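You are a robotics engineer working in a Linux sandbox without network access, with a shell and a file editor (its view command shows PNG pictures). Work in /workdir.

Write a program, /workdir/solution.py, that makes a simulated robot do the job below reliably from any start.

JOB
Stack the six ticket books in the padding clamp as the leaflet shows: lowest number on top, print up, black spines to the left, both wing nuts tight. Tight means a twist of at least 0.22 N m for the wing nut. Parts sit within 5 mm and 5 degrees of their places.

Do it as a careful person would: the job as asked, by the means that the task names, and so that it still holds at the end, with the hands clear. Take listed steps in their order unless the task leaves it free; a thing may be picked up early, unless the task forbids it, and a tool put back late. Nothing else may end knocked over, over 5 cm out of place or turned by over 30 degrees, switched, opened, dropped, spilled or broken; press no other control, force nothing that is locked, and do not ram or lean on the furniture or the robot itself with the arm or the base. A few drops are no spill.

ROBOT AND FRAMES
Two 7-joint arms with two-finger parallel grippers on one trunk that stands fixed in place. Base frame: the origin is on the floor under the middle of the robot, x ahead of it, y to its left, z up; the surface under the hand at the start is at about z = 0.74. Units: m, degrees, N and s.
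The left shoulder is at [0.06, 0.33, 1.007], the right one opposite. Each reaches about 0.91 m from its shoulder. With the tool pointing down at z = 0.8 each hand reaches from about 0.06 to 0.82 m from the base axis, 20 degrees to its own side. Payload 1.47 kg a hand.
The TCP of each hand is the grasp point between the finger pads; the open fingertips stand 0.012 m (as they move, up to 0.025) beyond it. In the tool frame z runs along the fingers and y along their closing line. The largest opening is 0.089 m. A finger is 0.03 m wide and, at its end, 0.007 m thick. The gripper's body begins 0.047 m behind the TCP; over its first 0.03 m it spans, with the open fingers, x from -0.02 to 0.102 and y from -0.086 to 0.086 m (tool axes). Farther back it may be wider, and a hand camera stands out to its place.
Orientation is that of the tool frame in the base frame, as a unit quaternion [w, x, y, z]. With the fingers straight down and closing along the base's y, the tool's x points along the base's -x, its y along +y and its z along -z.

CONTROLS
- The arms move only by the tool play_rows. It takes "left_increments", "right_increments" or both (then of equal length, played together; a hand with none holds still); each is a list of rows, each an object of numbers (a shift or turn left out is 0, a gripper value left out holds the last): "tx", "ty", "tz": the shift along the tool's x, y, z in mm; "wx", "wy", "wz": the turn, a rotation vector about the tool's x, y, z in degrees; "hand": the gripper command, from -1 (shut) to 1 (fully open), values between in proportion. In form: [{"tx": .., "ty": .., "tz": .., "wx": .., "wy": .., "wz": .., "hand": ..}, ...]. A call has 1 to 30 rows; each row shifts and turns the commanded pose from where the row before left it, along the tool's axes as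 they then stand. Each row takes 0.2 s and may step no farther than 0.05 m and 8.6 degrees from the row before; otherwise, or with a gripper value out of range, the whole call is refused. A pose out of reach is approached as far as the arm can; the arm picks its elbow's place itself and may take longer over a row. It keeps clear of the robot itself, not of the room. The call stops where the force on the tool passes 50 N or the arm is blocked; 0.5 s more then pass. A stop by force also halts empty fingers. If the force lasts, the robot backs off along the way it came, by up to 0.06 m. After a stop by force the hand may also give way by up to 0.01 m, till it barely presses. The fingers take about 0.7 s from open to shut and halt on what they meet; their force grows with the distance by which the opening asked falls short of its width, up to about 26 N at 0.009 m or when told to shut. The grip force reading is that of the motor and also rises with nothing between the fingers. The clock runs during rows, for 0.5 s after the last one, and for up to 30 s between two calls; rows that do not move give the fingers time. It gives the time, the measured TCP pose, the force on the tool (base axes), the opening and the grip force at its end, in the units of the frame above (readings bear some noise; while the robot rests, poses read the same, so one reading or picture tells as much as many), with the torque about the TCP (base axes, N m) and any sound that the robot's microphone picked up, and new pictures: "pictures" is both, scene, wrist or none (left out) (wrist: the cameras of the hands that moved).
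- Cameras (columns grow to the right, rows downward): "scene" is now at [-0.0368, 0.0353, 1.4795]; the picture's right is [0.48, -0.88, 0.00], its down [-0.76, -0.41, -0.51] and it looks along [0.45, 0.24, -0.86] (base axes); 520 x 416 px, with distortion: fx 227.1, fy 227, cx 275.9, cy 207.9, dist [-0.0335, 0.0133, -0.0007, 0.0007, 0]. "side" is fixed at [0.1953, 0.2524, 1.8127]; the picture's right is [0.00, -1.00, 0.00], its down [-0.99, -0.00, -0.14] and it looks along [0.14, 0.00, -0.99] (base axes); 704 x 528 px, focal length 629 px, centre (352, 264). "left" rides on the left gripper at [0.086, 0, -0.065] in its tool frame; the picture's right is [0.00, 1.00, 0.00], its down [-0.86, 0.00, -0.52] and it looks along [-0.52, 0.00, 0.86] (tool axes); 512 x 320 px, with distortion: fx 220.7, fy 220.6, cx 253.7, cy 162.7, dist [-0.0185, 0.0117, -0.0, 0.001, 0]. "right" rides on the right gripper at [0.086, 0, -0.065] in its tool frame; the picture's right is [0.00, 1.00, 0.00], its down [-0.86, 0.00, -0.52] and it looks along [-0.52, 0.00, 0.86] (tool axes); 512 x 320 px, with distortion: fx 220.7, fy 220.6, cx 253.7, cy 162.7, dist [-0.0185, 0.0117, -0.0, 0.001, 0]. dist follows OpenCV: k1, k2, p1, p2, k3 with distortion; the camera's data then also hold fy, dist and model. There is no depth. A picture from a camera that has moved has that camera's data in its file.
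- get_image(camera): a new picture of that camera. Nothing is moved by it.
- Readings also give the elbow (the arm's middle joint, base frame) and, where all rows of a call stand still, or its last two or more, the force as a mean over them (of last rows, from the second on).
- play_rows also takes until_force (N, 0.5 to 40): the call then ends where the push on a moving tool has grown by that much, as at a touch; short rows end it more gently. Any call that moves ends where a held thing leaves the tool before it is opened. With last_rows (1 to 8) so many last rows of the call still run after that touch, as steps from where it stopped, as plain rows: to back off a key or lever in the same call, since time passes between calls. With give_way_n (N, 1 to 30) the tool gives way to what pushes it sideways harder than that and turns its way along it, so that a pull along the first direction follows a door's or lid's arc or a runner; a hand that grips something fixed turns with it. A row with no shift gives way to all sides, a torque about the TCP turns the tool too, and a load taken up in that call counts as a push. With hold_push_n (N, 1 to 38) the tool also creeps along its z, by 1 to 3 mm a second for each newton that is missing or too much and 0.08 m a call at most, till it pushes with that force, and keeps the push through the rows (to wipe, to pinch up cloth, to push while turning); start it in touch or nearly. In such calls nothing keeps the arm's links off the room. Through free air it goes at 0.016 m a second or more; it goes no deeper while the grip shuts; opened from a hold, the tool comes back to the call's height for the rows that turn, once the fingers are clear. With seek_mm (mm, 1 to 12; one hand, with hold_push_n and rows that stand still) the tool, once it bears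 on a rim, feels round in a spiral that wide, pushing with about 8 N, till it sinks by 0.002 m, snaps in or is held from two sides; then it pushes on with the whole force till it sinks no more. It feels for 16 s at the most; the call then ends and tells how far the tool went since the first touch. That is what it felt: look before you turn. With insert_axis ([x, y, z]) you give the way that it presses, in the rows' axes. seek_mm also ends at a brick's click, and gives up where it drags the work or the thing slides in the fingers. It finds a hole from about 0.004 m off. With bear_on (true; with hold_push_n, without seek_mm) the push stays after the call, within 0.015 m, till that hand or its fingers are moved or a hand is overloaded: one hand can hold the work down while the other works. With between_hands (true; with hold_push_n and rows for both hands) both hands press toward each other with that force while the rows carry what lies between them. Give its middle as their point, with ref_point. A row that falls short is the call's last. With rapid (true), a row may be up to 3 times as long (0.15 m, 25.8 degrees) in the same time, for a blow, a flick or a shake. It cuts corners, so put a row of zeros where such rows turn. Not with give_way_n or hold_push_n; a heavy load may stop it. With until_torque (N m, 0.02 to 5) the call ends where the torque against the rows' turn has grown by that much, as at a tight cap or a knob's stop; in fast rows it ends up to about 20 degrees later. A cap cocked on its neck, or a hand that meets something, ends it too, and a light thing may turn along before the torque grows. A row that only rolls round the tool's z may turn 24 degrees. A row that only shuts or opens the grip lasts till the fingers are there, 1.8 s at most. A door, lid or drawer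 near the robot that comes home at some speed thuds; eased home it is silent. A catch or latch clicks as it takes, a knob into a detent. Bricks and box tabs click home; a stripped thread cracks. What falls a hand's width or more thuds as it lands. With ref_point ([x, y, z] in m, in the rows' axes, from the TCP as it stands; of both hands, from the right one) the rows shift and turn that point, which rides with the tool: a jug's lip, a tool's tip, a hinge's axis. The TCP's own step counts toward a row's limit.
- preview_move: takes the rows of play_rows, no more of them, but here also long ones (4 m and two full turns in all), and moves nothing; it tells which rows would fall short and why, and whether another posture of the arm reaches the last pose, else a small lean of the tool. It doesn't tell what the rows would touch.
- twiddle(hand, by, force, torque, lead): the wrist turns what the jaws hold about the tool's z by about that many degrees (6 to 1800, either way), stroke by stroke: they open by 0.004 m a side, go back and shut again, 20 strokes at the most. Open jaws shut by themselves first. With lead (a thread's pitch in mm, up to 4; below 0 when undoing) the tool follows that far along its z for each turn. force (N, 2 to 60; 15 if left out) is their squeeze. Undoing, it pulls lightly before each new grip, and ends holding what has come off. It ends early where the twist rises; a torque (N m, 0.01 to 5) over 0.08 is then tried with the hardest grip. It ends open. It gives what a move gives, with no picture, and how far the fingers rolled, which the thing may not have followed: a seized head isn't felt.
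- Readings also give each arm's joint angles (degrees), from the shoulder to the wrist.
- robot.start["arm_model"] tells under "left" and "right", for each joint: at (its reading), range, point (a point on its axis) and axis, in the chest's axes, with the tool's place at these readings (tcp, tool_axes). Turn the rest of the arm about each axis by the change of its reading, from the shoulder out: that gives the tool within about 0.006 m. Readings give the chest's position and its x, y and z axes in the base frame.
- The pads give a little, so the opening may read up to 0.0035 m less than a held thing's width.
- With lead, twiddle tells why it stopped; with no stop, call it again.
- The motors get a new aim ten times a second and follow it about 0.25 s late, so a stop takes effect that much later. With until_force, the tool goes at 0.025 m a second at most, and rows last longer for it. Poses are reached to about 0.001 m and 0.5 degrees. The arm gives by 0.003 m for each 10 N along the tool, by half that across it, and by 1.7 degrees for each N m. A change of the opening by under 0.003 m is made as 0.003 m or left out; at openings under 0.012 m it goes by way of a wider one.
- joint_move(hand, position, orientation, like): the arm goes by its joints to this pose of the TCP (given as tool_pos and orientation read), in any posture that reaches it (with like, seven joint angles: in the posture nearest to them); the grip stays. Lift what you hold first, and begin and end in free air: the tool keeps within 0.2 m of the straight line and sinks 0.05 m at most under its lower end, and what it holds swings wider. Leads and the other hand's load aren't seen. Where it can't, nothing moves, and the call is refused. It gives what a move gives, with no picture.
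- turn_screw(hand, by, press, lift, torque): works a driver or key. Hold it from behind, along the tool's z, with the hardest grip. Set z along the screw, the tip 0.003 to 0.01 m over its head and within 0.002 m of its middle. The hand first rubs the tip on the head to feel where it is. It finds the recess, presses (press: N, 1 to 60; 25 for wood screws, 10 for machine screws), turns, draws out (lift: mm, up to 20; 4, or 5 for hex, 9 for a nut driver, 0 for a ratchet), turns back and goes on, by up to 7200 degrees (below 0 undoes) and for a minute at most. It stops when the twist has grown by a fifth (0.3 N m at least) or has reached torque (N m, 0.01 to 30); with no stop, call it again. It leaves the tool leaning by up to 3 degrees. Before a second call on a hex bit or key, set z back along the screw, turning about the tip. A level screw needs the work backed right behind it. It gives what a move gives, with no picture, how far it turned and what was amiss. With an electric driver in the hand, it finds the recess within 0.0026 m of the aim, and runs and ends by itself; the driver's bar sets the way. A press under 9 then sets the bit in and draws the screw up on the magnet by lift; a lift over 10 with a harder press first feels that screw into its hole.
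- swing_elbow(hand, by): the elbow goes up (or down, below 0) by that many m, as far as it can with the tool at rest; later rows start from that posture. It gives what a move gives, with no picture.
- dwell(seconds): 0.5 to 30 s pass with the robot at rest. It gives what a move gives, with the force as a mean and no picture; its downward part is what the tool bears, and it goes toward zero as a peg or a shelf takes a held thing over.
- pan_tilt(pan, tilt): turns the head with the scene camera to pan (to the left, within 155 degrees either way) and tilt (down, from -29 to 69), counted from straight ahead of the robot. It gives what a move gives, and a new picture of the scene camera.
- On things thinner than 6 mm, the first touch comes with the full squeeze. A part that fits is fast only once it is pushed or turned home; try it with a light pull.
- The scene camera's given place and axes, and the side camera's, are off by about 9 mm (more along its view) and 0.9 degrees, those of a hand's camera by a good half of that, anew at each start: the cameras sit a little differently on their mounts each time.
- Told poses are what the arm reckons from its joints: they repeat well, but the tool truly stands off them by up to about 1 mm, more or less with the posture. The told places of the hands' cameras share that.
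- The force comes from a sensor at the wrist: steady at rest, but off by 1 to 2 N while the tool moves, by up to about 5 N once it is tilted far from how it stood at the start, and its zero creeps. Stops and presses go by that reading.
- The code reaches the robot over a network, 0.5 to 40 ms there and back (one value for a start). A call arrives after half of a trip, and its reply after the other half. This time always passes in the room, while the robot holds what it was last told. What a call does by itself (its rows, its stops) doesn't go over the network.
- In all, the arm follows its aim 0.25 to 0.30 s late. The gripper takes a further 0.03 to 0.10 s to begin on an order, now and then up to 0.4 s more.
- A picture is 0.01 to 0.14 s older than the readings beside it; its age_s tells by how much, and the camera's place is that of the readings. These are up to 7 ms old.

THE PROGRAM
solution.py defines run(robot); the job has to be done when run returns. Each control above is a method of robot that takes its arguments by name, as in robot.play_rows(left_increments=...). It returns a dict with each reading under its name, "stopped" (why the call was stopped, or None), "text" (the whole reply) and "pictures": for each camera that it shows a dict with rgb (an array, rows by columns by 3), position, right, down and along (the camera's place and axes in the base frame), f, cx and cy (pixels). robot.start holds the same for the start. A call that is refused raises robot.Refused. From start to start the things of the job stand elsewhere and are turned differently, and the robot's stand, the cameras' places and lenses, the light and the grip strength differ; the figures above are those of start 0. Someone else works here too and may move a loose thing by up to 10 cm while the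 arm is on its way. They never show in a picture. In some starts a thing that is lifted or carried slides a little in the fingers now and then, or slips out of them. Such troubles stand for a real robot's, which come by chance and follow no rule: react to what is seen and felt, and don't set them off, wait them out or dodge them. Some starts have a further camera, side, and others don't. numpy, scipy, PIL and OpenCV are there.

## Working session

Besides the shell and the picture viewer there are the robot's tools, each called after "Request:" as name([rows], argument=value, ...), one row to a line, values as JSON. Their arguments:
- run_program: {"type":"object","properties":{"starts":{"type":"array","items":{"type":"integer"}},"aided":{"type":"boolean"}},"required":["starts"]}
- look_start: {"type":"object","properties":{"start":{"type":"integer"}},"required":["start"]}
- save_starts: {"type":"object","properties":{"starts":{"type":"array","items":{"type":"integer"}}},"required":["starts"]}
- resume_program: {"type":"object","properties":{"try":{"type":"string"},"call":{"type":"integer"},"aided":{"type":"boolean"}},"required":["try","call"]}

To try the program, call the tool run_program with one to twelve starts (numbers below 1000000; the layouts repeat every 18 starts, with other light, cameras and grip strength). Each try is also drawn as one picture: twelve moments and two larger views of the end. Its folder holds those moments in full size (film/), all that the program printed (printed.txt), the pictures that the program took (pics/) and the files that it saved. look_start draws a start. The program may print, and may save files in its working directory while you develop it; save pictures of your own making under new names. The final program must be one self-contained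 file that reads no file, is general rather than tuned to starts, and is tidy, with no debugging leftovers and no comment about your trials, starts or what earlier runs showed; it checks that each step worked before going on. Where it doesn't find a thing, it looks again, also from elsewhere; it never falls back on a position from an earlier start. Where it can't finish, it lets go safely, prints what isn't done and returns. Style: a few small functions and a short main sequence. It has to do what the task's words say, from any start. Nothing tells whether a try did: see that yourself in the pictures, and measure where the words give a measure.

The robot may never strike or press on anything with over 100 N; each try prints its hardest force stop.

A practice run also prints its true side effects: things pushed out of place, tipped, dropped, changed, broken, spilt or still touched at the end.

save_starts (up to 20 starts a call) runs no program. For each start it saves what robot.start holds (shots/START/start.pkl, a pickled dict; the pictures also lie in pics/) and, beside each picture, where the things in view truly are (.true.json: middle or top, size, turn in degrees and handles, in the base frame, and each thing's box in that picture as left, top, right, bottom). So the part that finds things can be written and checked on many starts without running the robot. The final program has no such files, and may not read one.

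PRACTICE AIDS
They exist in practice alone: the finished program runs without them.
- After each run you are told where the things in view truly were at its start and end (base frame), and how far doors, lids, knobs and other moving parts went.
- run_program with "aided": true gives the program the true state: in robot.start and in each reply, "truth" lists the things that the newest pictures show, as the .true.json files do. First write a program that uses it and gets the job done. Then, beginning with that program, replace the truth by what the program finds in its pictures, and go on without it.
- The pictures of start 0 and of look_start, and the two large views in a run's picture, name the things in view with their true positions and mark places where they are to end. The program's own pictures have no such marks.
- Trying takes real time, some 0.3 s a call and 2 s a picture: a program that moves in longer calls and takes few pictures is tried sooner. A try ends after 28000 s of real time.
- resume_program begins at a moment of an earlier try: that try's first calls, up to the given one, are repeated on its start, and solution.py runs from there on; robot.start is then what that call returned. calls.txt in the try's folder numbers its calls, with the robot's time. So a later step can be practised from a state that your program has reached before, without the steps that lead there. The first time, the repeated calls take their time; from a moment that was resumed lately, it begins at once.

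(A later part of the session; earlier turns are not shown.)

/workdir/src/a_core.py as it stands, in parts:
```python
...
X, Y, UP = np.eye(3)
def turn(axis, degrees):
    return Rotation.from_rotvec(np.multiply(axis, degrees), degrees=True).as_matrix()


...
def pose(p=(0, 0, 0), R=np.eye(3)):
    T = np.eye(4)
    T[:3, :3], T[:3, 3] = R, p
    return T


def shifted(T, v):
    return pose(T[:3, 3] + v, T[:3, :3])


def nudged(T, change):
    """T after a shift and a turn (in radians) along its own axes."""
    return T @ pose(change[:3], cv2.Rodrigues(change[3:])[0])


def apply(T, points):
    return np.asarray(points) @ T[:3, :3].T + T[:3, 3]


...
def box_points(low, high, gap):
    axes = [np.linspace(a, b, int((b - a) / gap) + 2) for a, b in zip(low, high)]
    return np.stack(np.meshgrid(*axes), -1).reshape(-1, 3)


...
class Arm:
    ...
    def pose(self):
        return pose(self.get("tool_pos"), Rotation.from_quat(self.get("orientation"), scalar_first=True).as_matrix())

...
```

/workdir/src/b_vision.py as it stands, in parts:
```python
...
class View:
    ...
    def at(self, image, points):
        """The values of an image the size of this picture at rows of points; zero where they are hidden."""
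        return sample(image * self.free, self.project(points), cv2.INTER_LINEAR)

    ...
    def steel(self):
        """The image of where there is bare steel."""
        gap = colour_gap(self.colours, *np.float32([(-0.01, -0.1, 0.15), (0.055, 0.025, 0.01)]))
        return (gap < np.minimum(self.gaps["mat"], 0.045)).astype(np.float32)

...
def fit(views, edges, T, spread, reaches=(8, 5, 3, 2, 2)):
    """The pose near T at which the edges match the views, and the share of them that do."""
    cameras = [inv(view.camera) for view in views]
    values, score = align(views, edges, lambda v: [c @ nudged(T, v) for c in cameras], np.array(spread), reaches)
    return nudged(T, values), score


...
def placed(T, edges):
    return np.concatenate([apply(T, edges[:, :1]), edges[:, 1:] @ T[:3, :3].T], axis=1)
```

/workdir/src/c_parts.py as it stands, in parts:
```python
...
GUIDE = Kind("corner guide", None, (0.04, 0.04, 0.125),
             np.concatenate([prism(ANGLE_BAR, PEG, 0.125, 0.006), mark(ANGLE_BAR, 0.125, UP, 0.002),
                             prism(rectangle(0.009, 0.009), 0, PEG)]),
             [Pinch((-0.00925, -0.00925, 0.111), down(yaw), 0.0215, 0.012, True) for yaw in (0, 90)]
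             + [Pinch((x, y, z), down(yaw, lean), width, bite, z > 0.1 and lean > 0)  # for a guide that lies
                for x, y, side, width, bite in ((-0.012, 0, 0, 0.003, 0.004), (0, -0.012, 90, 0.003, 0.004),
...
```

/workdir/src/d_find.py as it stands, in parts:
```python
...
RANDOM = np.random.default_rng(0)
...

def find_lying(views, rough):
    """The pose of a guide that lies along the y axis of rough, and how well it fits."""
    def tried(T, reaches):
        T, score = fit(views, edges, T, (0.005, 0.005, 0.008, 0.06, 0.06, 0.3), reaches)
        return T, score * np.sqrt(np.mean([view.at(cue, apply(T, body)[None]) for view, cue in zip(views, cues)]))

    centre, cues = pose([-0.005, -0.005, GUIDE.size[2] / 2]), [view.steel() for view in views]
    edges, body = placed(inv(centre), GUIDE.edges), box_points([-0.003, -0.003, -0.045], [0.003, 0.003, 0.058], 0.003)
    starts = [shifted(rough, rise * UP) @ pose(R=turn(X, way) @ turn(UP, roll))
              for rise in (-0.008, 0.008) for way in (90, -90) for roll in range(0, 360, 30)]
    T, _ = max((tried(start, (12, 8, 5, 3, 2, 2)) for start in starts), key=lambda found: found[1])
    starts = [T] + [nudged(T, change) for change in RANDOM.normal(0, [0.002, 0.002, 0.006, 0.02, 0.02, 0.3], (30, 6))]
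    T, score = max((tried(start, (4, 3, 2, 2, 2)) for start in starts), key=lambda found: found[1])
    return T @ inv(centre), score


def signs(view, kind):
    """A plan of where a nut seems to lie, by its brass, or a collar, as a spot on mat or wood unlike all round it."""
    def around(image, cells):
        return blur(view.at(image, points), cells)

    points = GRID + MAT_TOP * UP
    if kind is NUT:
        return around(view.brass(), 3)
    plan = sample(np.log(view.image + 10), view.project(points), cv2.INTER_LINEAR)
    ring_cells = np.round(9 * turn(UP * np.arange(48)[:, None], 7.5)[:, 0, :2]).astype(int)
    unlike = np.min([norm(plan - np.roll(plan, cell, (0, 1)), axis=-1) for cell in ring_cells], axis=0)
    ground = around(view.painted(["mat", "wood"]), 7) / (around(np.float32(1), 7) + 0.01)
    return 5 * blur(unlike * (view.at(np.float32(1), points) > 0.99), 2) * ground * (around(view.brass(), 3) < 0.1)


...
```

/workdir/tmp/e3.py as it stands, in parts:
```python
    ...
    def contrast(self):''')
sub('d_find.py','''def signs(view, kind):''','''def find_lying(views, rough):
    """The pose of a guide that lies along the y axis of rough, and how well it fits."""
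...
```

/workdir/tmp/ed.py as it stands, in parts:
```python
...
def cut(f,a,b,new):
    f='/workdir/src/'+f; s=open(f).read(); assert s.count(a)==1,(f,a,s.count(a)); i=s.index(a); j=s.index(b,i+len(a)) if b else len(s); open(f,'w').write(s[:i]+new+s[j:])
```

```bash
cd /workdir && cat src/f_bench.py
```

```text
# ---------------------------------------------------------------- the work

CORE = (0.062, 0.15, 0.134)  # the guides and the stack between them
RODS = (0.04, 0.256, ROD_TOP + 0.012)  # the rods and what sits on them
OVERVIEWS = ((-0.06, 0, 0, 28, 0.48), (-0.05, 0.22, 0, 28, 0.42), (-0.05, -0.22, 0, 28, 0.42),
             (0.06, 0, 90, 28, 0.42), (0.06, 0, -90, 28, 0.42), (-0.16, 0, 0, 20, 0.5))
TIGHT, EMPTY = 0.36, 0.001  # the twist to reach, in N m, and the opening of fingers shut on nothing


class Bench:
    """The two arms and what is known of the things before them."""

    def __init__(self, robot):
        self.robot, self.arms, self.active = robot, [Arm(robot, side) for side in ("left", "right")], None
        self.clamp, self.mat, self.holder, self.items = None, None, None, []

    def use(self, arm):
        """Takes the other arm out of this one's way."""
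        if arm is not self.active:
            next(other for other in self.arms if other is not arm).park()
            self.active = arm
        return arm

    def look_from(self, arm, T):
        self.use(arm).travel(T, OPEN)
        return arm.look()

    def overviews(self, centre, first=0):
        """Views of the mat around centre, one after another."""
        for x, y, *how in np.roll(OVERVIEWS, -first, axis=0):
            target = apply(centre, [x, y, 0.012])
            yield self.look_from(self.arms[int(target[1] < 0)], vantage(target, *how))

    def obstacles(self, but=np.zeros(3)):
        """Boxes around the things on the mat, but for those around that point."""
        boxes = [(self.clamp, size) for size in (BASE.size, CORE, RODS)]
        boxes += [(self.holder, HOLDER.size)] if self.holder is not None else []
        boxes += [(item.T, item.kind.size) for item in self.items]
        return [box for box in boxes if outside(but, *box) > 0]

    def effort(self, arm, tool):
        """The arm's effort, and much more where its forearm comes near the rods."""
        return arm.effort(tool) + np.exp(min((0.07 - outside(arm.forearm(tool), self.clamp, RODS).min()) / 0.005, 12))

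    def hindrance(self, tool, opening, boxes):
        """The hand's crowding, and some more where it comes into the slope of the leaflet behind the mat."""
        slope = self.mat @ pose([0.175, 0, 0], turn(Y, 36)) @ pose(0.2 * X)
        return crowding(tool, opening, boxes) + min(0.8, crowding(tool, opening, [(slope, (0.4, 0.6, 0.4))]))

    def views_around(self, arms, target, aways, leans):
        """Views of target from these distances, from sides as different as there is room for."""
        def cost(arm, tool):
            alike = sum(np.exp(-norm(rotvec(view.tool[:3, :3].T @ tool[:3, :3])) / 60) for view in views)
            return self.effort(arm, tool) + self.hindrance(tool, OPEN, self.obstacles(target)) + 3 * alike + (arm is not self.active)

        views = []
        for away in aways:
            options = [(arm, vantage(target, yaw, lean, away)) for arm in arms for yaw in range(0, 360, 30) for lean in leans]
            views.append(self.look_from(*min(options, key=lambda option: cost(*option))))
        return views

    def survey(self):
        """Finds the clamp and the mat, and measures on the clamp how each hand's camera is mounted."""
        head = self.robot.start["pictures"]["scene"]
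        gaze = np.add(head["position"], np.multiply(head["along"], (TABLE - head["position"][2]) / head["along"][2]))
        for view in self.overviews(pose(gaze + 0.05 * X)):
            clamps, mats = find_slabs(view, BASE, MAT_TOP), find_slabs(view, MAT, TABLE, least=0.08)
            if clamps and mats:
                break
        else:
            raise Trouble("the clamp is not to be seen")
        self.clamp, self.mat = clamps[0], mats[0]
        for arm in self.arms:
            views = self.views_around([arm], apply(self.clamp, 0.05 * UP), (0.3, 0.3, 0.42, 0.3), (0, 25, 50))
            starts = [shifted(self.clamp, shift) for shift in 0.008 * np.array([0 * X, X, -X, Y, -Y])]
            arm.mount, self.clamp, score = max((calibrate(views, start) for start in starts), key=lambda found: found[2])
            if score < 0.5:
                raise Trouble(f"the {arm.side} camera's views of the clamp don't agree")

    def sight_clamp(self, view):
        """Measures the clamp's pose anew."""
        view = view.without([block(self.clamp @ pose(PLATE * UP), np.subtract(CORE, PLATE * UP))])
        clamp, score = fit([view], CLAMP_EDGES, self.clamp, FLAT, (5, 3, 2, 2))
        if score < 0.4:
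            clamp, score = best_fit([view], CLAMP_EDGES, [clamp] + outlines(view, BASE, MAT_TOP), FLAT)
        if score > 0.4:
            self.clamp = clamp
        return score > 0.4

    def near_mat(self, margin):
        """The region of the grid up to that far beyond the mat's edges."""
        return outside(GRID, self.mat @ pose(-UP), np.add(MAT.size, 2 * UP)) < margin

    def spot_guides(self, view):
        holders = find_slabs(view, HOLDER, MAT_TOP, self.near_mat(-0.003), 0.1)
        if not holders:
            return []
        view, = self.views_around(self.arms, apply(holders[0], 0.07 * UP), [0.3], [28])
        self.holder, guides = find_guides(view, [fit([view], HOLDER.edges, T, FLAT)[0] for T in holders])
        return [Item(GUIDE, T, [view]) for T in guides]

    def spot_slabs(self, view, kind, level, number):
        """The flat parts of a kind on the mat, else on the stack. Books are read from near, the likeliest by colour first."""
        on_stack = outside(GRID + (MAT_TOP + 0.05) * UP, self.clamp, np.add(CORE, 0.06)) < 0
        stacked = [Item(kind, T, [view]) for T in find_slabs(view, kind, level, on_stack)]
        items = [item for item in self.items if item.kind is kind]
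        if kind is not BOOK:
            return items or stacked
        for item in sorted(items + stacked, key=lambda item: -view.at(view.painted([NUMBERS[number]]), face(kind, item.T)).mean()):
            views = [view] + self.views_around(self.arms, apply(item.T, [0, 0.02, 0.016]), [0.2], [15])
            T = fit(views, kind.edges, item.T, LOOSE)[0]
            if read_number(views[1], T) == number:
                return [Item(kind, settled(T, kind), views)]
        return []

    def spot_small(self, view, kind):
        """The first of what seem to be collars or nuts that proves to be one from near."""
        view = view.without(block(*box, 0.004) for box in self.obstacles())
        weight = 0.5 * self.near_mat(0.02) + 0.5 * self.near_mat(0.12)
        spots = {other.name: [GRID[cell] + MAT_TOP * UP for cell in peaks_of(signs(view, other) * weight, 0.12)]
                 for other in (COLLAR, NUT)}
        self.items += [Item(NUT, pose(spot), []) for spot in spots[NUT.name][:2]]
        for spot in spots[kind.name][:5]:
            views = self.views_around(self.arms, spot + 0.004 * UP, (0.26, 0.19, 0.16), [0])
            T, score = find_attitude(views, kind, spot + 0.002 * UP)
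            if score > 0.47:
                return [Item(kind, settled(T, kind), views)]
        return []

    def find(self, kind, level, number, first):
        """The loose parts of a kind, and the overview in which they showed."""
        for view in self.overviews(self.mat, first):
            self.sight_clamp(view)
            self.mat = fit([view], MAT.edges, self.mat, FLAT)[0]
            around = view.without([block(self.clamp, CORE)])
            self.items = [Item(other, T, [view]) for other in (BOARD, BOOK, BAR) if kind not in (COLLAR, NUT)
                          for T in find_slabs(around, other, MAT_TOP, self.near_mat(0.15))]
            items = (self.spot_guides(view) if kind is GUIDE else self.spot_small(view, kind) if kind in (COLLAR, NUT)
                     else self.spot_slabs(view, kind, level, number))
            if items:
                return items, view
        raise Trouble("it is not to be seen")

    def options(self, item, places):
        """Every plan for bringing the item to one of the places."""
        kind, boxes = item.kind, self.obstacles(middle(item.kind, item.T))
        for pinch, tool, overlap in grasps(kind, item.T, self.mat):
            held = inv(tool) @ item.T
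            cost = self.hindrance(tool, pinch.opening, boxes) + 10 * np.exp(min(-overlap / 0.0007, 12))
            for arm in self.arms:
                taking = cost + self.effort(arm, tool) + 0.05 * (arm is not self.active)
                if kind is not GUIDE or lies(item):
                    yield Plan(taking + 1.3 + landing(kind, pinch, held)[0], arm, item, pinch, held, None)
                for goal in (place @ pose(R=turn(UP, yaw)) for place in places for yaw in kind.turns if pinch.final):
                    yield Plan(taking + self.effort(arm, self.clamp @ goal @ inv(held)), arm, item, pinch, held, goal)

    def choose(self, items, places, whim):
        """The best plan that the arm can follow; whim lets chance have a say."""
        plans = [plan for item in items for plan in self.options(item, places) if plan.cost < 300]
        for plan in sorted(plans, key=lambda plan: plan.cost + whim * RANDOM.random())[:40]:
            ends = [plan.item.T] + ([] if plan.goal is None else [self.clamp @ plan.goal])
            if all(self.use(plan.arm).can_reach(T @ inv(plan.held)) for T in ends):
                return plan
        raise Trouble("the hand can't get at it")

    def take(self, plan):
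        """Looks once more from just above, and takes the part."""
        arm, (kind, T, views), pinch = plan.arm, plan.item, plan.pinch
        self.use(arm).travel(T @ inv(plan.held) @ pose(-0.06 * UP), pinch.opening)
        view = arm.look()
        seen, score = fit_level(view, kind, settled(fit([*views, view], kind.edges, T, LOOSE)[0], kind))
        if score < 0.4 or norm(middle(kind, seen) - middle(kind, T)) > 0.012:
            raise Trouble("it is not where it was")
        tool = clear_of_mat(seen @ inv(plan.held), pinch, self.mat)
        arm.move(tool @ pose(-0.03 * UP))
        if arm.feel(tool, 4) > 0.005:
            raise Trouble("something is in the fingers' way")
        held = inv(arm.pose) @ seen
        arm.grip(0)
        if abs(arm.opening + 0.0015 - pinch.width) > 0.004:
            raise Trouble("the fingers missed it")
        arm.held, arm.source = held, seen

    def let_go(self):
        """Puts back what the hand still holds, opens it and raises it."""
        arm = self.active
        if arm.held is not None and arm.opening > EMPTY:
            tool = arm.source @ inv(arm.held)
            arm.move(arm.aloft(arm.aim), arm.aloft(tool), shifted(tool, 0.03 * UP))
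            arm.feel(tool)
        arm.release(min(max(arm.opening + 0.01, 0.04), OPEN))
        arm.move(arm.aloft(arm.aim))

    def set_aside(self, plan, view):
        """Sets the held part down, as level as can be, on a bare spot of the mat."""
        def cost(T):
            tool, footprint = T @ inv(held), block(T, kind.size, 0.025, 0.012)
            bare = view.at(view.painted(["mat"]), (footprint * [1, 1, 0] + MAT_TOP * UP)[None]).mean()
            return (self.effort(arm, tool) + self.hindrance(tool, pinch.opening, boxes) + 20 * (1 - bare)
                    + 5 * abs(distance(T, self.clamp) - 0.2))

        arm, kind, pinch, held = plan.arm, plan.item.kind, plan.pinch, plan.arm.held
        boxes, lean = self.obstacles(middle(kind, plan.item.T)), landing(kind, pinch, held)[1]
        turned = [pose(R=down(yaw, lean) @ held[:3, :3]) for yaw in ((90, -90, 0) if kind in (COLLAR, NUT) else (90, -90))]
        spots = apply(self.mat, box_points([-0.11, -0.33, MAT.size[2]], [0.11, 0.33, MAT.size[2]], 0.03)[::2])
        lowest = (np.r_[apply(held, kind.edges[:, 0]), finger(pinch.width)] - held[:3, 3]) @ down(0, lean)[2]
        tool = min((shifted(T, spot - lowest.min() * UP) for T in turned for spot in spots), key=cost) @ inv(held)
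        arm.travel(shifted(tool, 0.02 * UP))
        arm.feel(shifted(tool, -0.001 * UP), 2.5)
        arm.release(pinch.opening)
        arm.move(arm.aim @ pose(-0.04 * UP))

    def insert(self, plan, goal):
        """Looks how the part sits in the hand and lowers it to goal; where it catches at the top, feels round."""
        arm, kind = plan.arm, plan.item.kind
        depth = PEG if kind is GUIDE else MAT_TOP + (CORE[2] if kind in (BOARD, BOOK) else ROD_TOP) - goal[2, 3]
        for _ in range(6):
            arm.travel(arm.aloft(goal @ inv(arm.held)))
            held, score = find_in_hand(arm.look(), kind, arm.held)
            arm.held = held if score > 0.3 else arm.held
            slid = depth > 0.04 and norm((arm.held - plan.held)[:2, 3]) > 0.0025
            if slid or arm.opening < plan.pinch.width / 2 or angle(arm.held[:3, 2], plan.held[:3, 2]) > (25 if kind is GUIDE else 8):
                raise Trouble("it has slid in the fingers")
            tool = shifted(goal, -0.002 * UP) @ inv(arm.held)
            arm.move(shifted(tool, (depth + 0.008) * UP))
            if arm.feel(tool, 2, 0.001) > max(0.005, depth - 0.002):
                arm.seek(4)
            left = arm.pose[2, 3] - tool[2, 3]
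            if left < 0.005:
                if kind is GUIDE:
                    arm.move(shifted(tool, left * UP))
                return
        raise Trouble("it doesn't go in")

    def push_home(self, arm, level):
        """Pushes the top layer back against the guides with the outside of a finger."""
        x, y, _ = apply(inv(self.clamp), arm.aim[:3, 3])
        height = level + 0.003 + fingertip(0.06)
        before, behind = (shifted(arm.aim, self.clamp[:3, :3] @ [end - x, 0, height - arm.aim[2, 3]]) for end in (-0.085, -0.072))
        arm.move(shifted(arm.aim, 0.025 * UP), shifted(before, 0.022 * UP), before, step=0.02)
        arm.feel(behind, 6)
        arm.move(before)

    def put(self, plan):
        """Puts the held part in its place. Low in the clamp, the camera only clears the guides with a layer set forward."""
        arm, goal, layer = plan.arm, self.clamp @ plan.goal, plan.item.kind in (BOARD, BOOK)
        low = layer and goal[2, 3] < 0.81
        try:
            self.insert(plan, shifted(goal, -(0.01 if low else 0.001 * layer) * self.clamp[:3, 0]))
        except Trouble:
            if layer or arm.opening > EMPTY:  # a part that has left the fingers may yet be in its place
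                raise
        arm.release(plan.pinch.opening)
        if low:
            self.push_home(arm, goal[2, 3])

    def check(self, plan):
        """Looks whether the part sits in its place."""
        arm, kind, goal = plan.arm, plan.item.kind, self.clamp @ plan.goal
        for yaw in (yaw_and_lean(arm.aim)[0], 0):
            view = self.look_from(arm, arm.aloft(vantage(middle(kind, goal), yaw, 0, 0.2)))
            T, score = fit([view], kind.edges, goal, FLAT)
            if score > 0.45 and distance(T, goal) < 0.004 and (kind is NUT or angle(T[:3, 0], goal[:3, 0]) < 4):
                return
        raise Trouble("it doesn't sit in its place")

    def install(self, kind, places, number=None):
        """Brings a part of this kind to each of the places, given in the clamp's frame."""
        failures = 0
        for _ in range(16 * len(places)):
            try:
                items, view = self.find(kind, MAT_TOP + places[0][2, 3], number, failures // 2)
                plan = self.choose(items, places, 0.3 * failures)
                if plan.goal is None:
                    self.take(plan)
                    self.set_aside(plan, view)
                    continue
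                yaw = yaw_and_lean(self.clamp @ plan.goal @ inv(plan.held))[0]
                if not self.sight_clamp(self.look_from(plan.arm, vantage(apply(self.clamp, 0.07 * UP), yaw, 0, 0.29))):
                    raise Trouble("the clamp is not where it was")
                self.take(plan)
                self.put(plan)
                self.check(plan)
                places, failures = [place for place in places if distance(place, plan.goal) > 0.01], 0
                if not places:
                    return
            except Trouble as trouble:
                print(f"Trouble with the {kind.name}: {trouble}.")
                failures += 1
                self.let_go()
                if failures > 7:
                    break
        raise Trouble(f"the {kind.name} could not be put in its place")

    def wind(self, arm, nut, strokes):
        """Turns a nut down by that many half turns at most, with the fingers astride its wings. True once it is tight."""
        centre = nut[:3, 3] + (0.0135 + fingertip(0.012)) * UP
        end = arm.bearing(pose(centre, down(0))) - 100
        start = end + 170 + wrap(heading(nut[:3, 0]) - end - 170, 180)
        arm.travel(pose(centre + 0.015 * UP, down(start)), 0.05)
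        for stroke in range(strokes):
            if stroke:
                start = end + 180
                arm.roll(arm.yaw - start)
            place = centre - stroke * PITCH / 2 * UP
            arm.move(pose(place, down(start)))
            zero = arm.get("torque")[2]
            arm.grip(0.012)
            stopped = not arm.roll(start - end + 16, until_torque=0.12)
            for _ in range(20 * stopped):
                if arm.get("torque")[2] - zero < TIGHT:
                    arm.move(pose(place, down(arm.yaw - 1.5)))
            twist = arm.get("torque")[2] - zero
            arm.grip(0.05)
            if stopped:
                break
        return twist >= TIGHT

    def tighten(self, seats):
        """Runs the nuts down by turns, to keep the bar level, till both hold the twist."""
        arm = min(self.arms, key=lambda arm: max(arm.effort(self.clamp @ seat @ pose(R=down(0))) for seat in seats))
        tight = []
        for seat in list(seats) * 15:
            view = self.look_from(arm, vantage(apply(self.clamp @ seat, 0.01 * UP), 0, 0, 0.18))
            starts = [self.clamp @ seat @ pose(rise * UP, turn(UP, yaw)) for rise in (0.001, 0.005) for yaw in range(0, 180, 20)]
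            nut, score = best_fit([view], NUT.edges, starts, (0.0005, 0.0005, 0.003, 0.01, 0.01, 0.2), (4, 3, 2, 2))
            if score < 0.35:
                raise Trouble("a wing nut is not on its rod")
            rise = nut[2, 3] - (self.clamp @ seat)[2, 3]
            tight.append(self.wind(arm, nut, int(np.clip(rise / (PITCH / 2), 1, 6))) and rise < 0.003)
            if tight[-2:] == [True, True]:
                return
        raise Trouble("the wing nuts don't get tight")


def steps():
    """The leaflet's steps: each kind of part with its places in the clamp's frame."""
    yield GUIDE, [pose([*SOCKET * [1, side], PLATE - PEG], turn(UP, yaw)) for side, yaw in ((1, 0), (-1, -90))]
    level = PLATE
    for kind, number in [(BOARD, None), *((BOOK, number) for number in sorted(NUMBERS, reverse=True)), (BOARD, None), (BAR, None)]:
        yield kind, [pose(level * UP)], number
        level += kind.size[2]
    yield COLLAR, [pose([0, y, level]) for y in (ROD_Y, -ROD_Y)]
    yield NUT, [pose([0, y, ROD_TOP - 0.005]) for y in (ROD_Y, -ROD_Y)]


def run(robot):
    bench, left = Bench(robot), list(steps())
    try:
        bench.survey()
        while left:
            bench.install(*left[0])
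            left.pop(0)
        bench.tighten([pose([0, y, SEAT]) for y in (ROD_Y, -ROD_Y)])
        print("The books are stacked in the clamp and both wing nuts are tight.")
    except (Trouble, robot.Refused) as trouble:
        print(f"Stopped: {trouble}. Not done: {', '.join([step[0].name for step in left] + ['tightening the nuts'])}.")
        bench.let_go()
    bench.active.park()
```

```bash
cd /workdir && cat src/zz_hooks.py build.py tmp/ex_drop.py tmp/t38.py tmp/dev.py tmp/lg.sh tmp/sum.py; cat tmp/ed.py; nproc; ls runs | tail -30
```

```text
# ================================================================ DEV HOOKS
import pickle, base64, os, time, traceback
np.set_printoptions(precision=1, suppress=True, linewidth=200)
_S = dict(calls=0, t=0.0, views=0, tag='')
def _log(*a):
    with open('log.txt', 'a') as f: print(f"{_S['calls']:4d} {_S['t']:6.1f}", *a, file=f)
def _p(T):
    return f"({T[0,3]*1e3:.1f} {T[1,3]*1e3:.1f} {T[2,3]*1e3:.1f} y{heading(T[:3,0]):.1f} t{angle(T[:3,2],UP):.1f})"
def _truth(things):
    news = []
    for t in things:
        row = np.r_[np.multiply(t['centre'], 1e3), t['yaw'], t['tilt']].round().astype(int); known = _S.setdefault('truth', {}).setdefault(t['name'], [])
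        if not any((row == k).all() for k in known): news.append(t['name'].split()[0] + '(' + ' '.join(map(str, row)) + ')'); known.append(row)
    if news: _log('   TRUTH', ' '.join(news))
class _Proxy:
    def __init__(self, robot): self._r, self.start, self.Refused = robot, robot.start, robot.Refused
    def __getattr__(self, name):
        f = getattr(self._r, name)
        def g(**k):
            before = _S.get('last'); r = f(**k); _S['last'] = {q: w for q, w in r.items() if q.endswith(('elbow', 'tool_pos'))}
            if name == 'swing_elbow': h = k['hand']; _log('     swing', h, before[h + '_elbow'], '->', r[h + '_elbow'], 'tool moved', np.subtract(r[h + '_tool_pos'], before[h + '_tool_pos']) * 1e3, r['stopped'], 'J', np.round(r[h + '_joint angles']).astype(int), 'dt %.1f' % (r['time'] - _S['t']))
            if name == 'get_image' and r.get('truth'): _truth(r['truth'])
            _S['calls'] += 1; _S['t'] = r.get('time', _S['t'])
            side = 'left' if 'left_increments' in k else 'right'
            if name == 'play_rows' and (r['stopped'] or r.get('sound')):
                _log('     STOP', side, str(r['stopped'])[:110], r.get('sound') or '', r[side + '_tool_pos'], 'F', r[side + '_wrist_force'], 'w', r[side + '_width'], *(('elbow', r[side + '_elbow']) if 'blocked' in str(r['stopped']) else ()))
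            if name == 'play_rows' and 'seek_mm' in k: _log('     seek', r[side + '_tool_pos'], [l[:200] for l in r['text'].split('\n') if not l.startswith(('left_', 'right_', 'chest', 'time', 'head'))])
            return r
        return g
def _wrap(owner, name, after=None, before=None):
    f = owner[name] if isinstance(owner, dict) else getattr(owner, name)
    def g(*a, **k):
        if before: before(*a, **k)
        r = f(*a, **k)
        if after: after(r, *a, **k)
        return r
    owner.__setitem__(name, g) if isinstance(owner, dict) else setattr(owner, name, g)
_look = Arm.look
def _look2(arm):
    pic = arm.robot.get_image(camera=arm.side)["pictures"][arm.side]; _S['views'] += 1
    import sys
    tag = '/'.join(sys._getframe(k).f_code.co_name for k in range(2, 5) if sys._getframe(k).f_code.co_name not in ('g', 'look_from'))
    d = dict(pic=dict(pic, rgb=cv2.imencode('.png', pic['rgb'])[1]), tcp=arm.get('tool_pos'), width=arm.opening, mount=arm.mount, side=arm.side, n=_S['views'], tag=tag, call=_S['calls'])
    with open('views.pks', 'ab') as f: pickle.dump(d, f)
    v = View(pic, arm); v.n = _S['views']
    _log(f"   view {v.n} {tag} {arm.side} yaw {yaw_and_lean(arm.pose)[0]:.0f} lean {norm(yaw_and_lean(arm.pose)[1]):.0f}", arm.pose[:3, 3] * 1e3, 'J', np.round(arm.get('joint angles')).astype(int))
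    return v
Arm.look = _look2
def _fitlog(r, views, edges, *a, **k):
    import sys
    who = sys._getframe(2).f_code.co_name
    if who in ('take', 'check', 'sight_clamp', 'tighten', 'guide_in', 'guides', 'fit_level'): _log(f"      fit {who} {_p(r[0])} {r[1]:.2f}")
G = globals()
_wrap(G, 'fit', _fitlog); _wrap(G, 'best_fit', _fitlog)
_wrap(G, 'calibrate', lambda r, *a: _log('      calib', (r[0] - CAMERA)[:3, 3] * 1e3, _p(r[1]), f'{r[2]:.2f}'))
_wrap(G, 'find_in_hand', lambda r, v, kind, e: _log('      in hand', (r[0] - e)[:3, 3] * 1e3, rotvec(r[0][:3, :3] @ e[:3, :3].T), f'{r[1]:.2f}'))
_wrap(G, 'find_attitude', lambda r, v, kind, *a: _log('      attitude', kind.name, _p(r[0]), f'{r[1]:.2f}'))
_wrap(G, 'read_number', lambda r, v, T: _log('      read', r, _p(T)))
_wrap(Arm, 'feel', lambda r, arm, *a: _log(f'      feel left {r*1e3:.1f}', arm.pose[:3, 3] * 1e3, 'F', arm.get('wrist_force')))
_wrap(Arm, 'grip', lambda r, arm, o: o == 0 and _log('      grip', arm.opening, 'F', arm.get('wrist_force')))
_wrap(Arm, 'can_reach', lambda r, arm, T: r or _log('      cannot reach', arm.side, _p(T)))
_wrap(Bench, 'choose', lambda p, *a: _log(f"  plan {p.item.kind.name} {p.arm.side} cost {p.cost:.2f} at {_p(p.item.T)} tool {_p(p.item.T @ inv(p.held))} w{p.pinch.width} ->", 'ASIDE' if p.goal is None else _p(p.goal)))
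_wrap(Bench, 'find', lambda r, b, *a: _log('  items', ' '.join(i.kind.name.split()[0] + _p(i.T) for i in b.items)))
_wrap(Bench, 'wind', lambda r, b, arm, nut, n: _log('  wind', n, r, 'yaw', round(arm.yaw)))
_wrap(Arm, 'roll', lambda r, arm, d, **k: (abs(d) < 3 or k) and _log(f'      roll {d:.0f}', r, arm.get('torque'), arm.get('wrist_force'), arm.opening))
_wrap(Arm, 'move', lambda r, arm, *a, **k: __import__('sys')._getframe(2).f_code.co_name == 'wind' and arm.opening < .03 and _log('      roll 2', r, arm.get('torque'), arm.get('wrist_force'), arm.opening))
def _state(b, *a):
    name = a[0].name + ' ' + (len(a) > 2 and a[2] or '') if hasattr(a[0], 'name') else 'tighten'
    _log('STEP', name)
    st = dict(bench={k: v for k, v in b.__dict__.items() if k not in ('robot', 'arms', 'active', 'items')}, active=b.arms.index(b.active), S=dict(_S), name=name,
              arms=[{k: (v if k != 'reading' else {q: w for q, w in v.items() if q not in ('pictures', 'truth')}) for k, v in a.__dict__.items() if k != 'robot'} for a in b.arms])
    with open('states.pks', 'ab') as f: pickle.dump(st, f)
_wrap(Bench, 'install', before=_state); _wrap(Bench, 'tighten', before=_state)
_print = print
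def print(*a, **k):
    if 'file' not in k: _log('PRINT', *a); a = (f"[{_S['calls']}]",) + tuple(str(x)[:150] for x in a)
    _print(*a, **k)
_run, _steps = run, steps
def run(robot):
    global steps
    if globals().get('_RESUME'):
        st, index = pickle.loads(base64.b64decode(_RESUME))
        def init(b, robot):
            b.robot, b.items, b.arms = robot, [], []
            b.__dict__.update(st['bench'])
            for d in st['arms']:
                a = Arm.__new__(Arm); a.held = None; a.__dict__.update(d); a.robot = robot; b.arms.append(a)
            b.active = b.arms[st['active']]
        Bench.__init__, Bench.survey = init, lambda b: None
        _S.update(st['S']); steps = lambda: list(_steps())[index:]
    t0 = time.time()
    exec(globals().get('_EXTRA', ''), globals())
    try: _run(_Proxy(robot))
    except Exception: _log(traceback.format_exc()); _print(traceback.format_exc()[-700:])
    _print(f"sim {_S['t']:.0f}s calls {_S['calls']} views {_S['views']} real {time.time()-t0:.0f}s cpu {time.process_time():.0f}s")
"""python build.py final | dev [resume RUN INDEX] [extra FILE]"""
import sys,glob,pickle,base64
src=''.join(open(f).read() for f in sorted(glob.glob('/workdir/src/[a-z]_*.py')))
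a=sys.argv[1:]
def loadall(f):
    out=[]; f=open(f,'rb')
    while True:
        try: out.append(pickle.load(f))
        except EOFError: return out
if a[0]=='dev':
    src+=open('/workdir/src/zz_hooks.py').read()
    if 'resume' in a:
        k=a.index('resume'); run,index=a[k+1],int(a[k+2]); S=loadall(f'/workdir/runs/{run}/states.pks'); st=S[int(a[k+3]) if len(a)>k+3 and a[k+3].isdigit() else index]
        src+=f"_RESUME={base64.b64encode(pickle.dumps((st,index)))!r}\n"; print('resume',st['name'],'at call',st['S']['calls'],'t',st['S']['t'])
    if 'extra' in a: src+=f"_EXTRA={open(a[a.index('extra')+1]).read()!r}\n"
open('/workdir/solution.py','w').write(src); compile(src,'s','exec'); print(len(src.split('\n')),'lines')
def _run(robot):
    b = Bench(robot); b.survey()
    rng = np.random.default_rng(int(abs(robot.start['left_tool_pos'][0] * 1e4 + robot.start['pictures']['left']['rgb'].sum())))
    places = next(_steps())[1]
    for n in range(2):
        items, view = b.find(GUIDE, 0, None, 0)
        plan = b.choose(items, places, 0); b.take(plan); arm = plan.arm
        up = shifted(arm.aim, rng.uniform(.04, .16) * UP); there = b.clamp @ plan.goal @ inv(arm.held)
        way = unit((there[:3, 3] - up[:3, 3]) * [1, 1, 0]) @ turn(UP, rng.uniform(-30, 30))
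        rows = arm.rows_to(up, .045) + arm.rows_to(shifted(up, way * .09), .03)
        rows[-rng.integers(3, 6)]['hand'] = 0.0
        arm.play(rows); arm.held = None; arm.move(arm.aloft(arm.aim))
        for view in b.overviews(b.mat): pass
        _state(b, GUIDE)
        things = robot.get_image(camera=b.active.side)['truth']
        seen = [t for t in things if 'guide' in t['name'] and t['tilt'] > 40 and t['centre'][2] > .7]
        _log('LYING', seen)
        if n == 0 and seen:
            b.views_around(b.arms, np.array(seen[0]['centre']), (0.28, 0.24, 0.22), (0, 20))
        elif seen:
            t = max(seen, key=lambda t: norm(np.subtract(t['centre'], last)))
            b.views_around(b.arms, np.array(t['centre']), (0.28, 0.24, 0.22), (0, 20))
        last = seen[0]['centre'] if seen else [0, 0, 0]
    b.active.park()
from t37 import *
ims=[]
for name,r,t,over,near,b in allcases():
    reg=outside(GRID,b['mat']@pose(-UP),np.add(MAT.size,2*UP))<0.02; o=name; first=None
    for n in over:
        v=r[n].without([block(b['clamp'],CORE)]); c=rectangles(v.at(v.steel(),GRID+0.77*UP)*reg,(0.021,0.12),4)
        d=[min(norm((T[:3,3]-x)[:2]) for x in t) for T in c]; hit=[i for i,x in enumerate(d) if x<.03]
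        o+=f' {hit[0] if hit else "-"}/{len(c)}'
        if first is None and hit: first=min(c,key=lambda T:norm((T[:3,3]-t[0])[:2]))
    if name=='3': print(o); continue
    views=[r[n] for n in near]; t0=time.time()
    T,score=find_lying(views,shifted(first,.77*UP)); up=T[2,:3]
    print(o,(apply(T,[-.00775,-.00775,.0625])-t[0])*1e3,f'roll {heading(up):.0f} tilt {angle(T[:3,2],UP):.0f} score {score:.2f} {time.time()-t0:.1f}s')
    for v in views[1:]: ims.append(draw(v,[(GUIDE.edges,T)],2,(middle(GUIDE,T),150)))
mont(ims,'tmp/a.png',6,1)
import sys,pickle,glob,types,time
sys.path.insert(0,'/workdir/tmp')
exec(''.join(open(f).read() for f in sorted(glob.glob('/workdir/src/[a-z]_*.py'))))
from tab3 import alltruth
from mont import mont
np.set_printoptions(precision=2,suppress=True,linewidth=200)
def mkview(d,mount=CAMERA):
    return View(d['pic'],types.SimpleNamespace(get=lambda n:d['tcp'],mount=mount,opening=d['width']))
def loadv(pat):
    D=pickle.load(open(sorted(glob.glob('/workdir/runs/'+pat+'/views.pkl'))[-1],'rb')); return [mkview(d,d.get('mount',CAMERA)) for d in D],D
def draw(v,items,scale=1,box=None):
    im=v.image[:,:,::-1].clip(0,255).astype(np.uint8).copy(); o=np.zeros(2)
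    if box is not None:
        c=v.project(np.array(box[0])); im=cv2.getRectSubPix(im,(box[1],box[1]),tuple(c.tolist())); o=c-(box[1]-1)/2
    im=cv2.resize(im,None,fx=scale,fy=scale,interpolation=cv2.INTER_CUBIC)
    for edges,T in items:
        P,q,n,w=v.find_edges(edges,inv(v.camera)@T,2)
        if len(P):
          for p in (v.project(apply(T,P))-o+0.5)*scale-0.5: cv2.circle(im,tuple(np.round(p*16).astype(int).tolist()),10,(255,0,255),-1,cv2.LINE_AA,4)
    return im
def fitshape(views,make,T,spread,shape0,sspread,reaches=(5,3,2,2,2,2)):
    """fits pose and shape parameters; make(p) must keep the sample count"""
    x=np.zeros(6+len(shape0)); sp=np.r_[spread,sspread]; shape0=np.array(shape0,float); E0=make(shape0)
    dE=[(make(shape0+1e-6*e)-E0)/1e-6 for e in np.eye(len(shape0))]
    def model(x): return E0+sum(d*p for d,p in zip(dE,x[6:]))
    for reach in reaches:
        E=model(x); F=[]
        for v in views:
            P,q,n,w=v.find_edges(E,inv(v.camera)@nudged(T,x[:6]),reach); idx=[int(np.argmin(((E[:,0]-p)**2).sum(1))) for p in P]; F.append((idx,q,n,w))
        def res(x): E=model(x); Tn=nudged(T,x[:6]); return np.concatenate([((v.project(apply(Tn,E[i,0]))-q)*n).sum(1) for v,(i,q,n,w) in zip(views,F)])
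        W=np.concatenate([f[3] for f in F]); r=res(x); J=np.stack([res(x+1e-3*c)-r for c in np.diag(sp)],1)*1e3; st=0*x
        for _ in range(4):
            A=J.T*W/(1+((r+J@st)/(reach/4))**2); st=-np.linalg.solve(A@J+np.eye(len(x)),A@r+x/sp)
        x=x+st*sp
    return nudged(T,x[:6]),shape0+x[6:],(W*np.exp(-res(x)**2)).mean()
def loadall(f):
    out=[]; f=open(f,'rb')
    while True:
        try: out.append(pickle.load(f))
        except EOFError: return out
class Run:
    def __init__(s,name):
        s.dir=sorted(glob.glob(f'/workdir/runs/{name}'))[-1]; s.D={d['n']:d for d in loadall(s.dir+'/views.pks')}
        try: s.S=loadall(s.dir+'/states.pks')
        except OSError: s.S=[]
    def rgb(s,n): return cv2.imdecode(s.D[n]['pic']['rgb'],1)
    def __getitem__(s,n):
        d=s.D[n]; return mkview(dict(d,pic=dict(d['pic'],rgb=s.rgb(n))),d['mount'])
def P(x,y,z,yaw=0): return pose(np.array([x,y,z])/1e3,turn(UP,yaw))
def _p(T): return f"({T[0,3]*1e3:.1f} {T[1,3]*1e3:.1f} {T[2,3]*1e3:.1f} y{heading(T[:3,0]):.1f} t{angle(T[:3,2],UP):.1f})"
#!/bin/bash
# lg.sh RUN from to : compact log
awk -v a=$2 -v b=$3 '$1>=a && $1<=b' /workdir/runs/$1/log.txt | grep -v "guide_in\|fit sight_clamp\|as much as was asked\|overviews/\|calib" | sed 's/ J \[.*//; s/; the commanded pose[^[]*//; s/   */ /g' | cut -c1-${4:-200}
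import sys,re,glob
# per step: in-hand shift, score, and how far was left after each lowering
for d in sorted(glob.glob(f'/workdir/runs/{sys.argv[1]}_start*'),key=lambda s:int(s.split('start')[1])):
    o=''; h=None; want=sys.argv[2].split(',') if len(sys.argv)>2 else None; on=True
    for l in open(d+'/log.txt'):
        w=l.split()
        if ' STEP ' in l:
            on=want is None or any(k in l for k in want); o+=on*f"\n   {w[4] if w[3] in('corner','top','wing','pressing') else w[3]}:"
        if not on: continue
        if 'in hand' in l:
            v=[float(x) for x in re.findall(r'-?\d+\.\d*',l[18:])]; h=1; o+=f" h({v[0]:.1f},{v[2]:.1f},{v[4]:.1f}°|{v[6]:.2f})"
        elif 'feel left' in l and h: o+=f" {w[4]}"
        elif ' seek ' in l: o+=' SEEK'
        elif 'fit check' in l: o+=f" ck{w[-1]}"; h=None
        elif 'PRINT' in l: o+=' !'+' '.join(w[5:])[-28:]+'!'; h=None
        elif 'ASIDE' in l: o+=' aside'
    print(d.split('/')[-1],o if want is None or len(want)>1 else o.replace('\n',' '))
def sub(f,a,b):
    f='/workdir/src/'+f; s=open(f).read(); assert s.count(a)==1,(f,a,s.count(a)); open(f,'w').write(s.replace(a,b))
def cut(f,a,b,new):
    f='/workdir/src/'+f; s=open(f).read(); assert s.count(a)==1,(f,a,s.count(a)); i=s.index(a); j=s.index(b,i+len(a)) if b else len(s); open(f,'w').write(s[:i]+new+s[j:])
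2
023_start8
023_start9
024_start13
024_start5
024_start6
025_start10
025_start12
025_start13
025_start14
025_start15
025_start16
025_start17
025_start21
025_start4
025_start5
025_start6
025_start7
026_start13
026_start17
026_start3
027_start17
027_start3
028_start18
028_start19
028_start20
028_start23
028_start26
028_start27
028_start30
028_start31
```

```bash
cd /workdir && cat tmp/t37.py | head -50; cat tmp/t36.py | head -30; time python tmp/t38.py
```

```text
from t36 import *
ims=[]
def allcases():
    for s,k,r,t,over,near,b in cases():
        if k==0 or s in (26,31): yield f'{s}/{k}',r,[x['centre'] for x in t],over,near,b
    r=Run('025_start10'); yield '10',r,[(.558,-.011,.757)],[20,24,22,26,28,30],[21,25,27],r.S[0]['bench']
    r=Run('023_start3'); yield '3',r,[(.495,.03,.77)],[15,25,21,23],[16,22,26],dict(r.S[0]['bench'])
if __name__=='__main__':
  for name,r,t,over,near,b in allcases():
    o=name
    for n in over[:1]+[over[2],over[4 if len(over)>4 else 1]]+near:
        v=r[n]; p=v.project(np.array(t[0])+[0,0,.003]); c=sample(v.colours,p[None,None])[0,0]; o+=f' ({c[0]:.2f} {c[1]:.2f} {c[2]:.2f})'
    print(o)
    v=r[over[0]]; pts=GRID[50:210,120:360]+0.77*UP
    col=sample(v.colours,v.project(pts),cv2.INTER_LINEAR); im=sample(v.image,v.project(pts),cv2.INTER_LINEAR)
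    steel=np.exp(-(((col[...,0]-.04)/.05)**2+((col[...,1]+.02)/.06)**2))*np.clip((col[...,2]-.01)/.03,0,1)
    ims+= [im[::-1,::-1,::-1].clip(0,255).astype(np.uint8),np.dstack([steel[::-1,::-1]*255]*3).astype(np.uint8)]
  mont(ims,'tmp/a.png',6,1.3)
from dev import *
import ast
def cases():
    for s in (18,19,20,23,26,27,30,31):
        r=Run(f'028_start{s}'); L=open(r.dir+'/log.txt').read().split('\n'); k=0
        for i,l in enumerate(L):
            if 'LYING' in l:
                t=ast.literal_eval(l.split('LYING')[1].strip()); over=[int(x.split()[3]) for x in L[:i] if ' view ' in x][-6:]
                near=[n for n in range(over[-1]+1,over[-1]+4) if n in r.D and r.D[n]['tag'].startswith('views_around')]
                if len(near)==3: yield s,k,r,t,over,near,r.S[k]['bench']
                k+=1
if __name__=='__main__':
    ims=[]
    for s,k,r,t,over,near,b in cases():
        print(s,k,[(x['centre'],x['yaw'],x['tilt']) for x in t],over,near)
        if near:
            v=r[near[1]]; im=r.rgb(near[1])[20:260,96:416,::-1].copy(); cv2.putText(im,f"{s}/{k}",(4,14),0,.5,(0,255,255),1); ims.append(im)
    mont(ims,'tmp/a.png',5,1.15)
18/0 0/4 0/4 0/4 0/2 0/4 0/4 [ 0.49  0.01 -1.06] roll 44 tilt 87 score 0.75 1.1s
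19/0 0/4 0/4 0/4 0/3 1/3 0/4 [ 1.28 -0.52 -0.19] roll 61 tilt 88 score 0.77 1.1s
20/0 0/4 2/4 0/2 0/3 0/4 0/4 [-0.58 -0.05 -0.46] roll -180 tilt 92 score 0.74 1.1s
23/0 1/4 -/4 0/4 0/2 -/3 1/4 [ -8.12 -10.51  -0.62] roll -179 tilt 85 score 0.62 1.1s
26/1 0/4 0/4 0/4 0/3 -/0 0/4 [ 0.29 -1.01  0.06] roll 48 tilt 96 score 0.79 1.0s
27/0 0/4 0/4 0/4 -/0 0/3 0/4 [ 0.33 -0.48  0.43] roll 45 tilt 87 score 0.77 1.0s
30/0 0/4 0/4 0/4 0/3 0/4 0/4 [ 1.54 -0.11 -5.16] roll -135 tilt 95 score 0.49 1.1s
31/0 0/4 -/3 0/4 -/0 1/3 0/4 [-1.16  0.52 -0.04] roll 86 tilt 92 score 0.64 1.1s
31/1 0/4 2/4 0/4 0/3 0/4 0/4 [-0.82  0.58  0.89] roll 18 tilt 92 score 0.74 1.1s
10 0/4 0/4 0/4 -/0 -/0 0/4 [ 0.07 -0.69  2.7 ] roll 45 tilt 92 score 0.44 1.1s
3 0/4 0/4 0/4 -/4
real	0m45.004s
user	0m43.450s
sys	0m0.620s
```

```bash
cd /workdir && cat > tmp/e1.py <<'EOF'
from ed import *
cut('d_find.py','def find_lying(views, rough):','def signs(', '''def find_lying(views, rough):
    """The pose of a guide that lies along the y axis of rough, and how well it fits."""
    def best(starts, reaches):
        fits = [fit(views, edges, T, (0.005, 0.005, 0.008, 0.06, 0.06, 0.3), reaches) for T in starts]
        return max(((T, score * np.sqrt(steeliness(T))) for T, score in fits), key=lambda found: found[1])

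    def steeliness(T):
        return np.mean([view.at(cue, apply(T, body)[None]) for view, cue in zip(views, cues)])

    centre, cues = pose([-0.005, -0.005, GUIDE.size[2] / 2]), [view.steel() for view in views]
    edges, body = placed(inv(centre), GUIDE.edges), box_points([-0.003, -0.003, -0.045], [0.003, 0.003, 0.058], 0.003)
    rolls = [pose(R=turn(X, way) @ turn(UP, roll)) for way in (0, 180) for roll in range(0, 360, 30)]
    T, _ = best([shifted(rough, rise * UP) @ pose(R=turn(X, 90)) @ roll for rise in (-0.008, 0.008) for roll in rolls], (12, 8, 5, 3, 2, 2))
    T, _ = best([T @ pose(slide * UP) @ roll for slide in (0, 0.012, -0.012) for roll in rolls], (6, 4, 3, 2, 2))
    T, score = best([T] + [nudged(T, change) for change in RANDOM.normal(0, [0.002, 0.002, 0.006, 0.02, 0.02, 0.3], (30, 6))], (4, 3, 2, 2, 2))
    return T @ inv(centre), score


''')
EOF
cd tmp && python e1.py && cd .. && python tmp/t38.py
```

```text
18/0 0/4 0/4 0/4 0/2 0/4 0/4 [ 0.46 -0.   -1.  ] roll 45 tilt 87 score 0.75 1.9s
19/0 0/4 0/4 0/4 0/3 1/3 0/4 [ 1.27 -0.51 -0.17] roll 61 tilt 88 score 0.77 1.8s
20/0 0/4 2/4 0/2 0/3 0/4 0/4 [-0.58 -0.05 -0.46] roll -180 tilt 92 score 0.74 1.8s
23/0 1/4 -/4 0/4 0/2 -/3 1/4 [ 0.7  -0.55  0.9 ] roll -91 tilt 95 score 0.68 1.7s
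26/1 0/4 0/4 0/4 0/3 -/0 0/4 [ 0.29 -0.99  0.05] roll 48 tilt 96 score 0.79 1.7s
27/0 0/4 0/4 0/4 -/0 0/3 0/4 [ 0.37 -0.47  0.36] roll 45 tilt 87 score 0.77 1.8s
30/0 0/4 0/4 0/4 0/3 0/4 0/4 [ 1.05 -0.1  -0.84] roll 45 tilt 95 score 0.64 1.6s
31/0 0/4 -/3 0/4 -/0 1/3 0/4 [-1.02  1.04  0.  ] roll 90 tilt 92 score 0.64 1.6s
31/1 0/4 2/4 0/4 0/3 0/4 0/4 [-0.78  0.58  0.92] roll 18 tilt 92 score 0.74 1.6s
10 0/4 0/4 0/4 -/0 -/0 0/4 [ 0.21 -0.64  3.32] roll 44 tilt 92 score 0.44 1.6s
3 0/4 0/4 0/4 -/4
```

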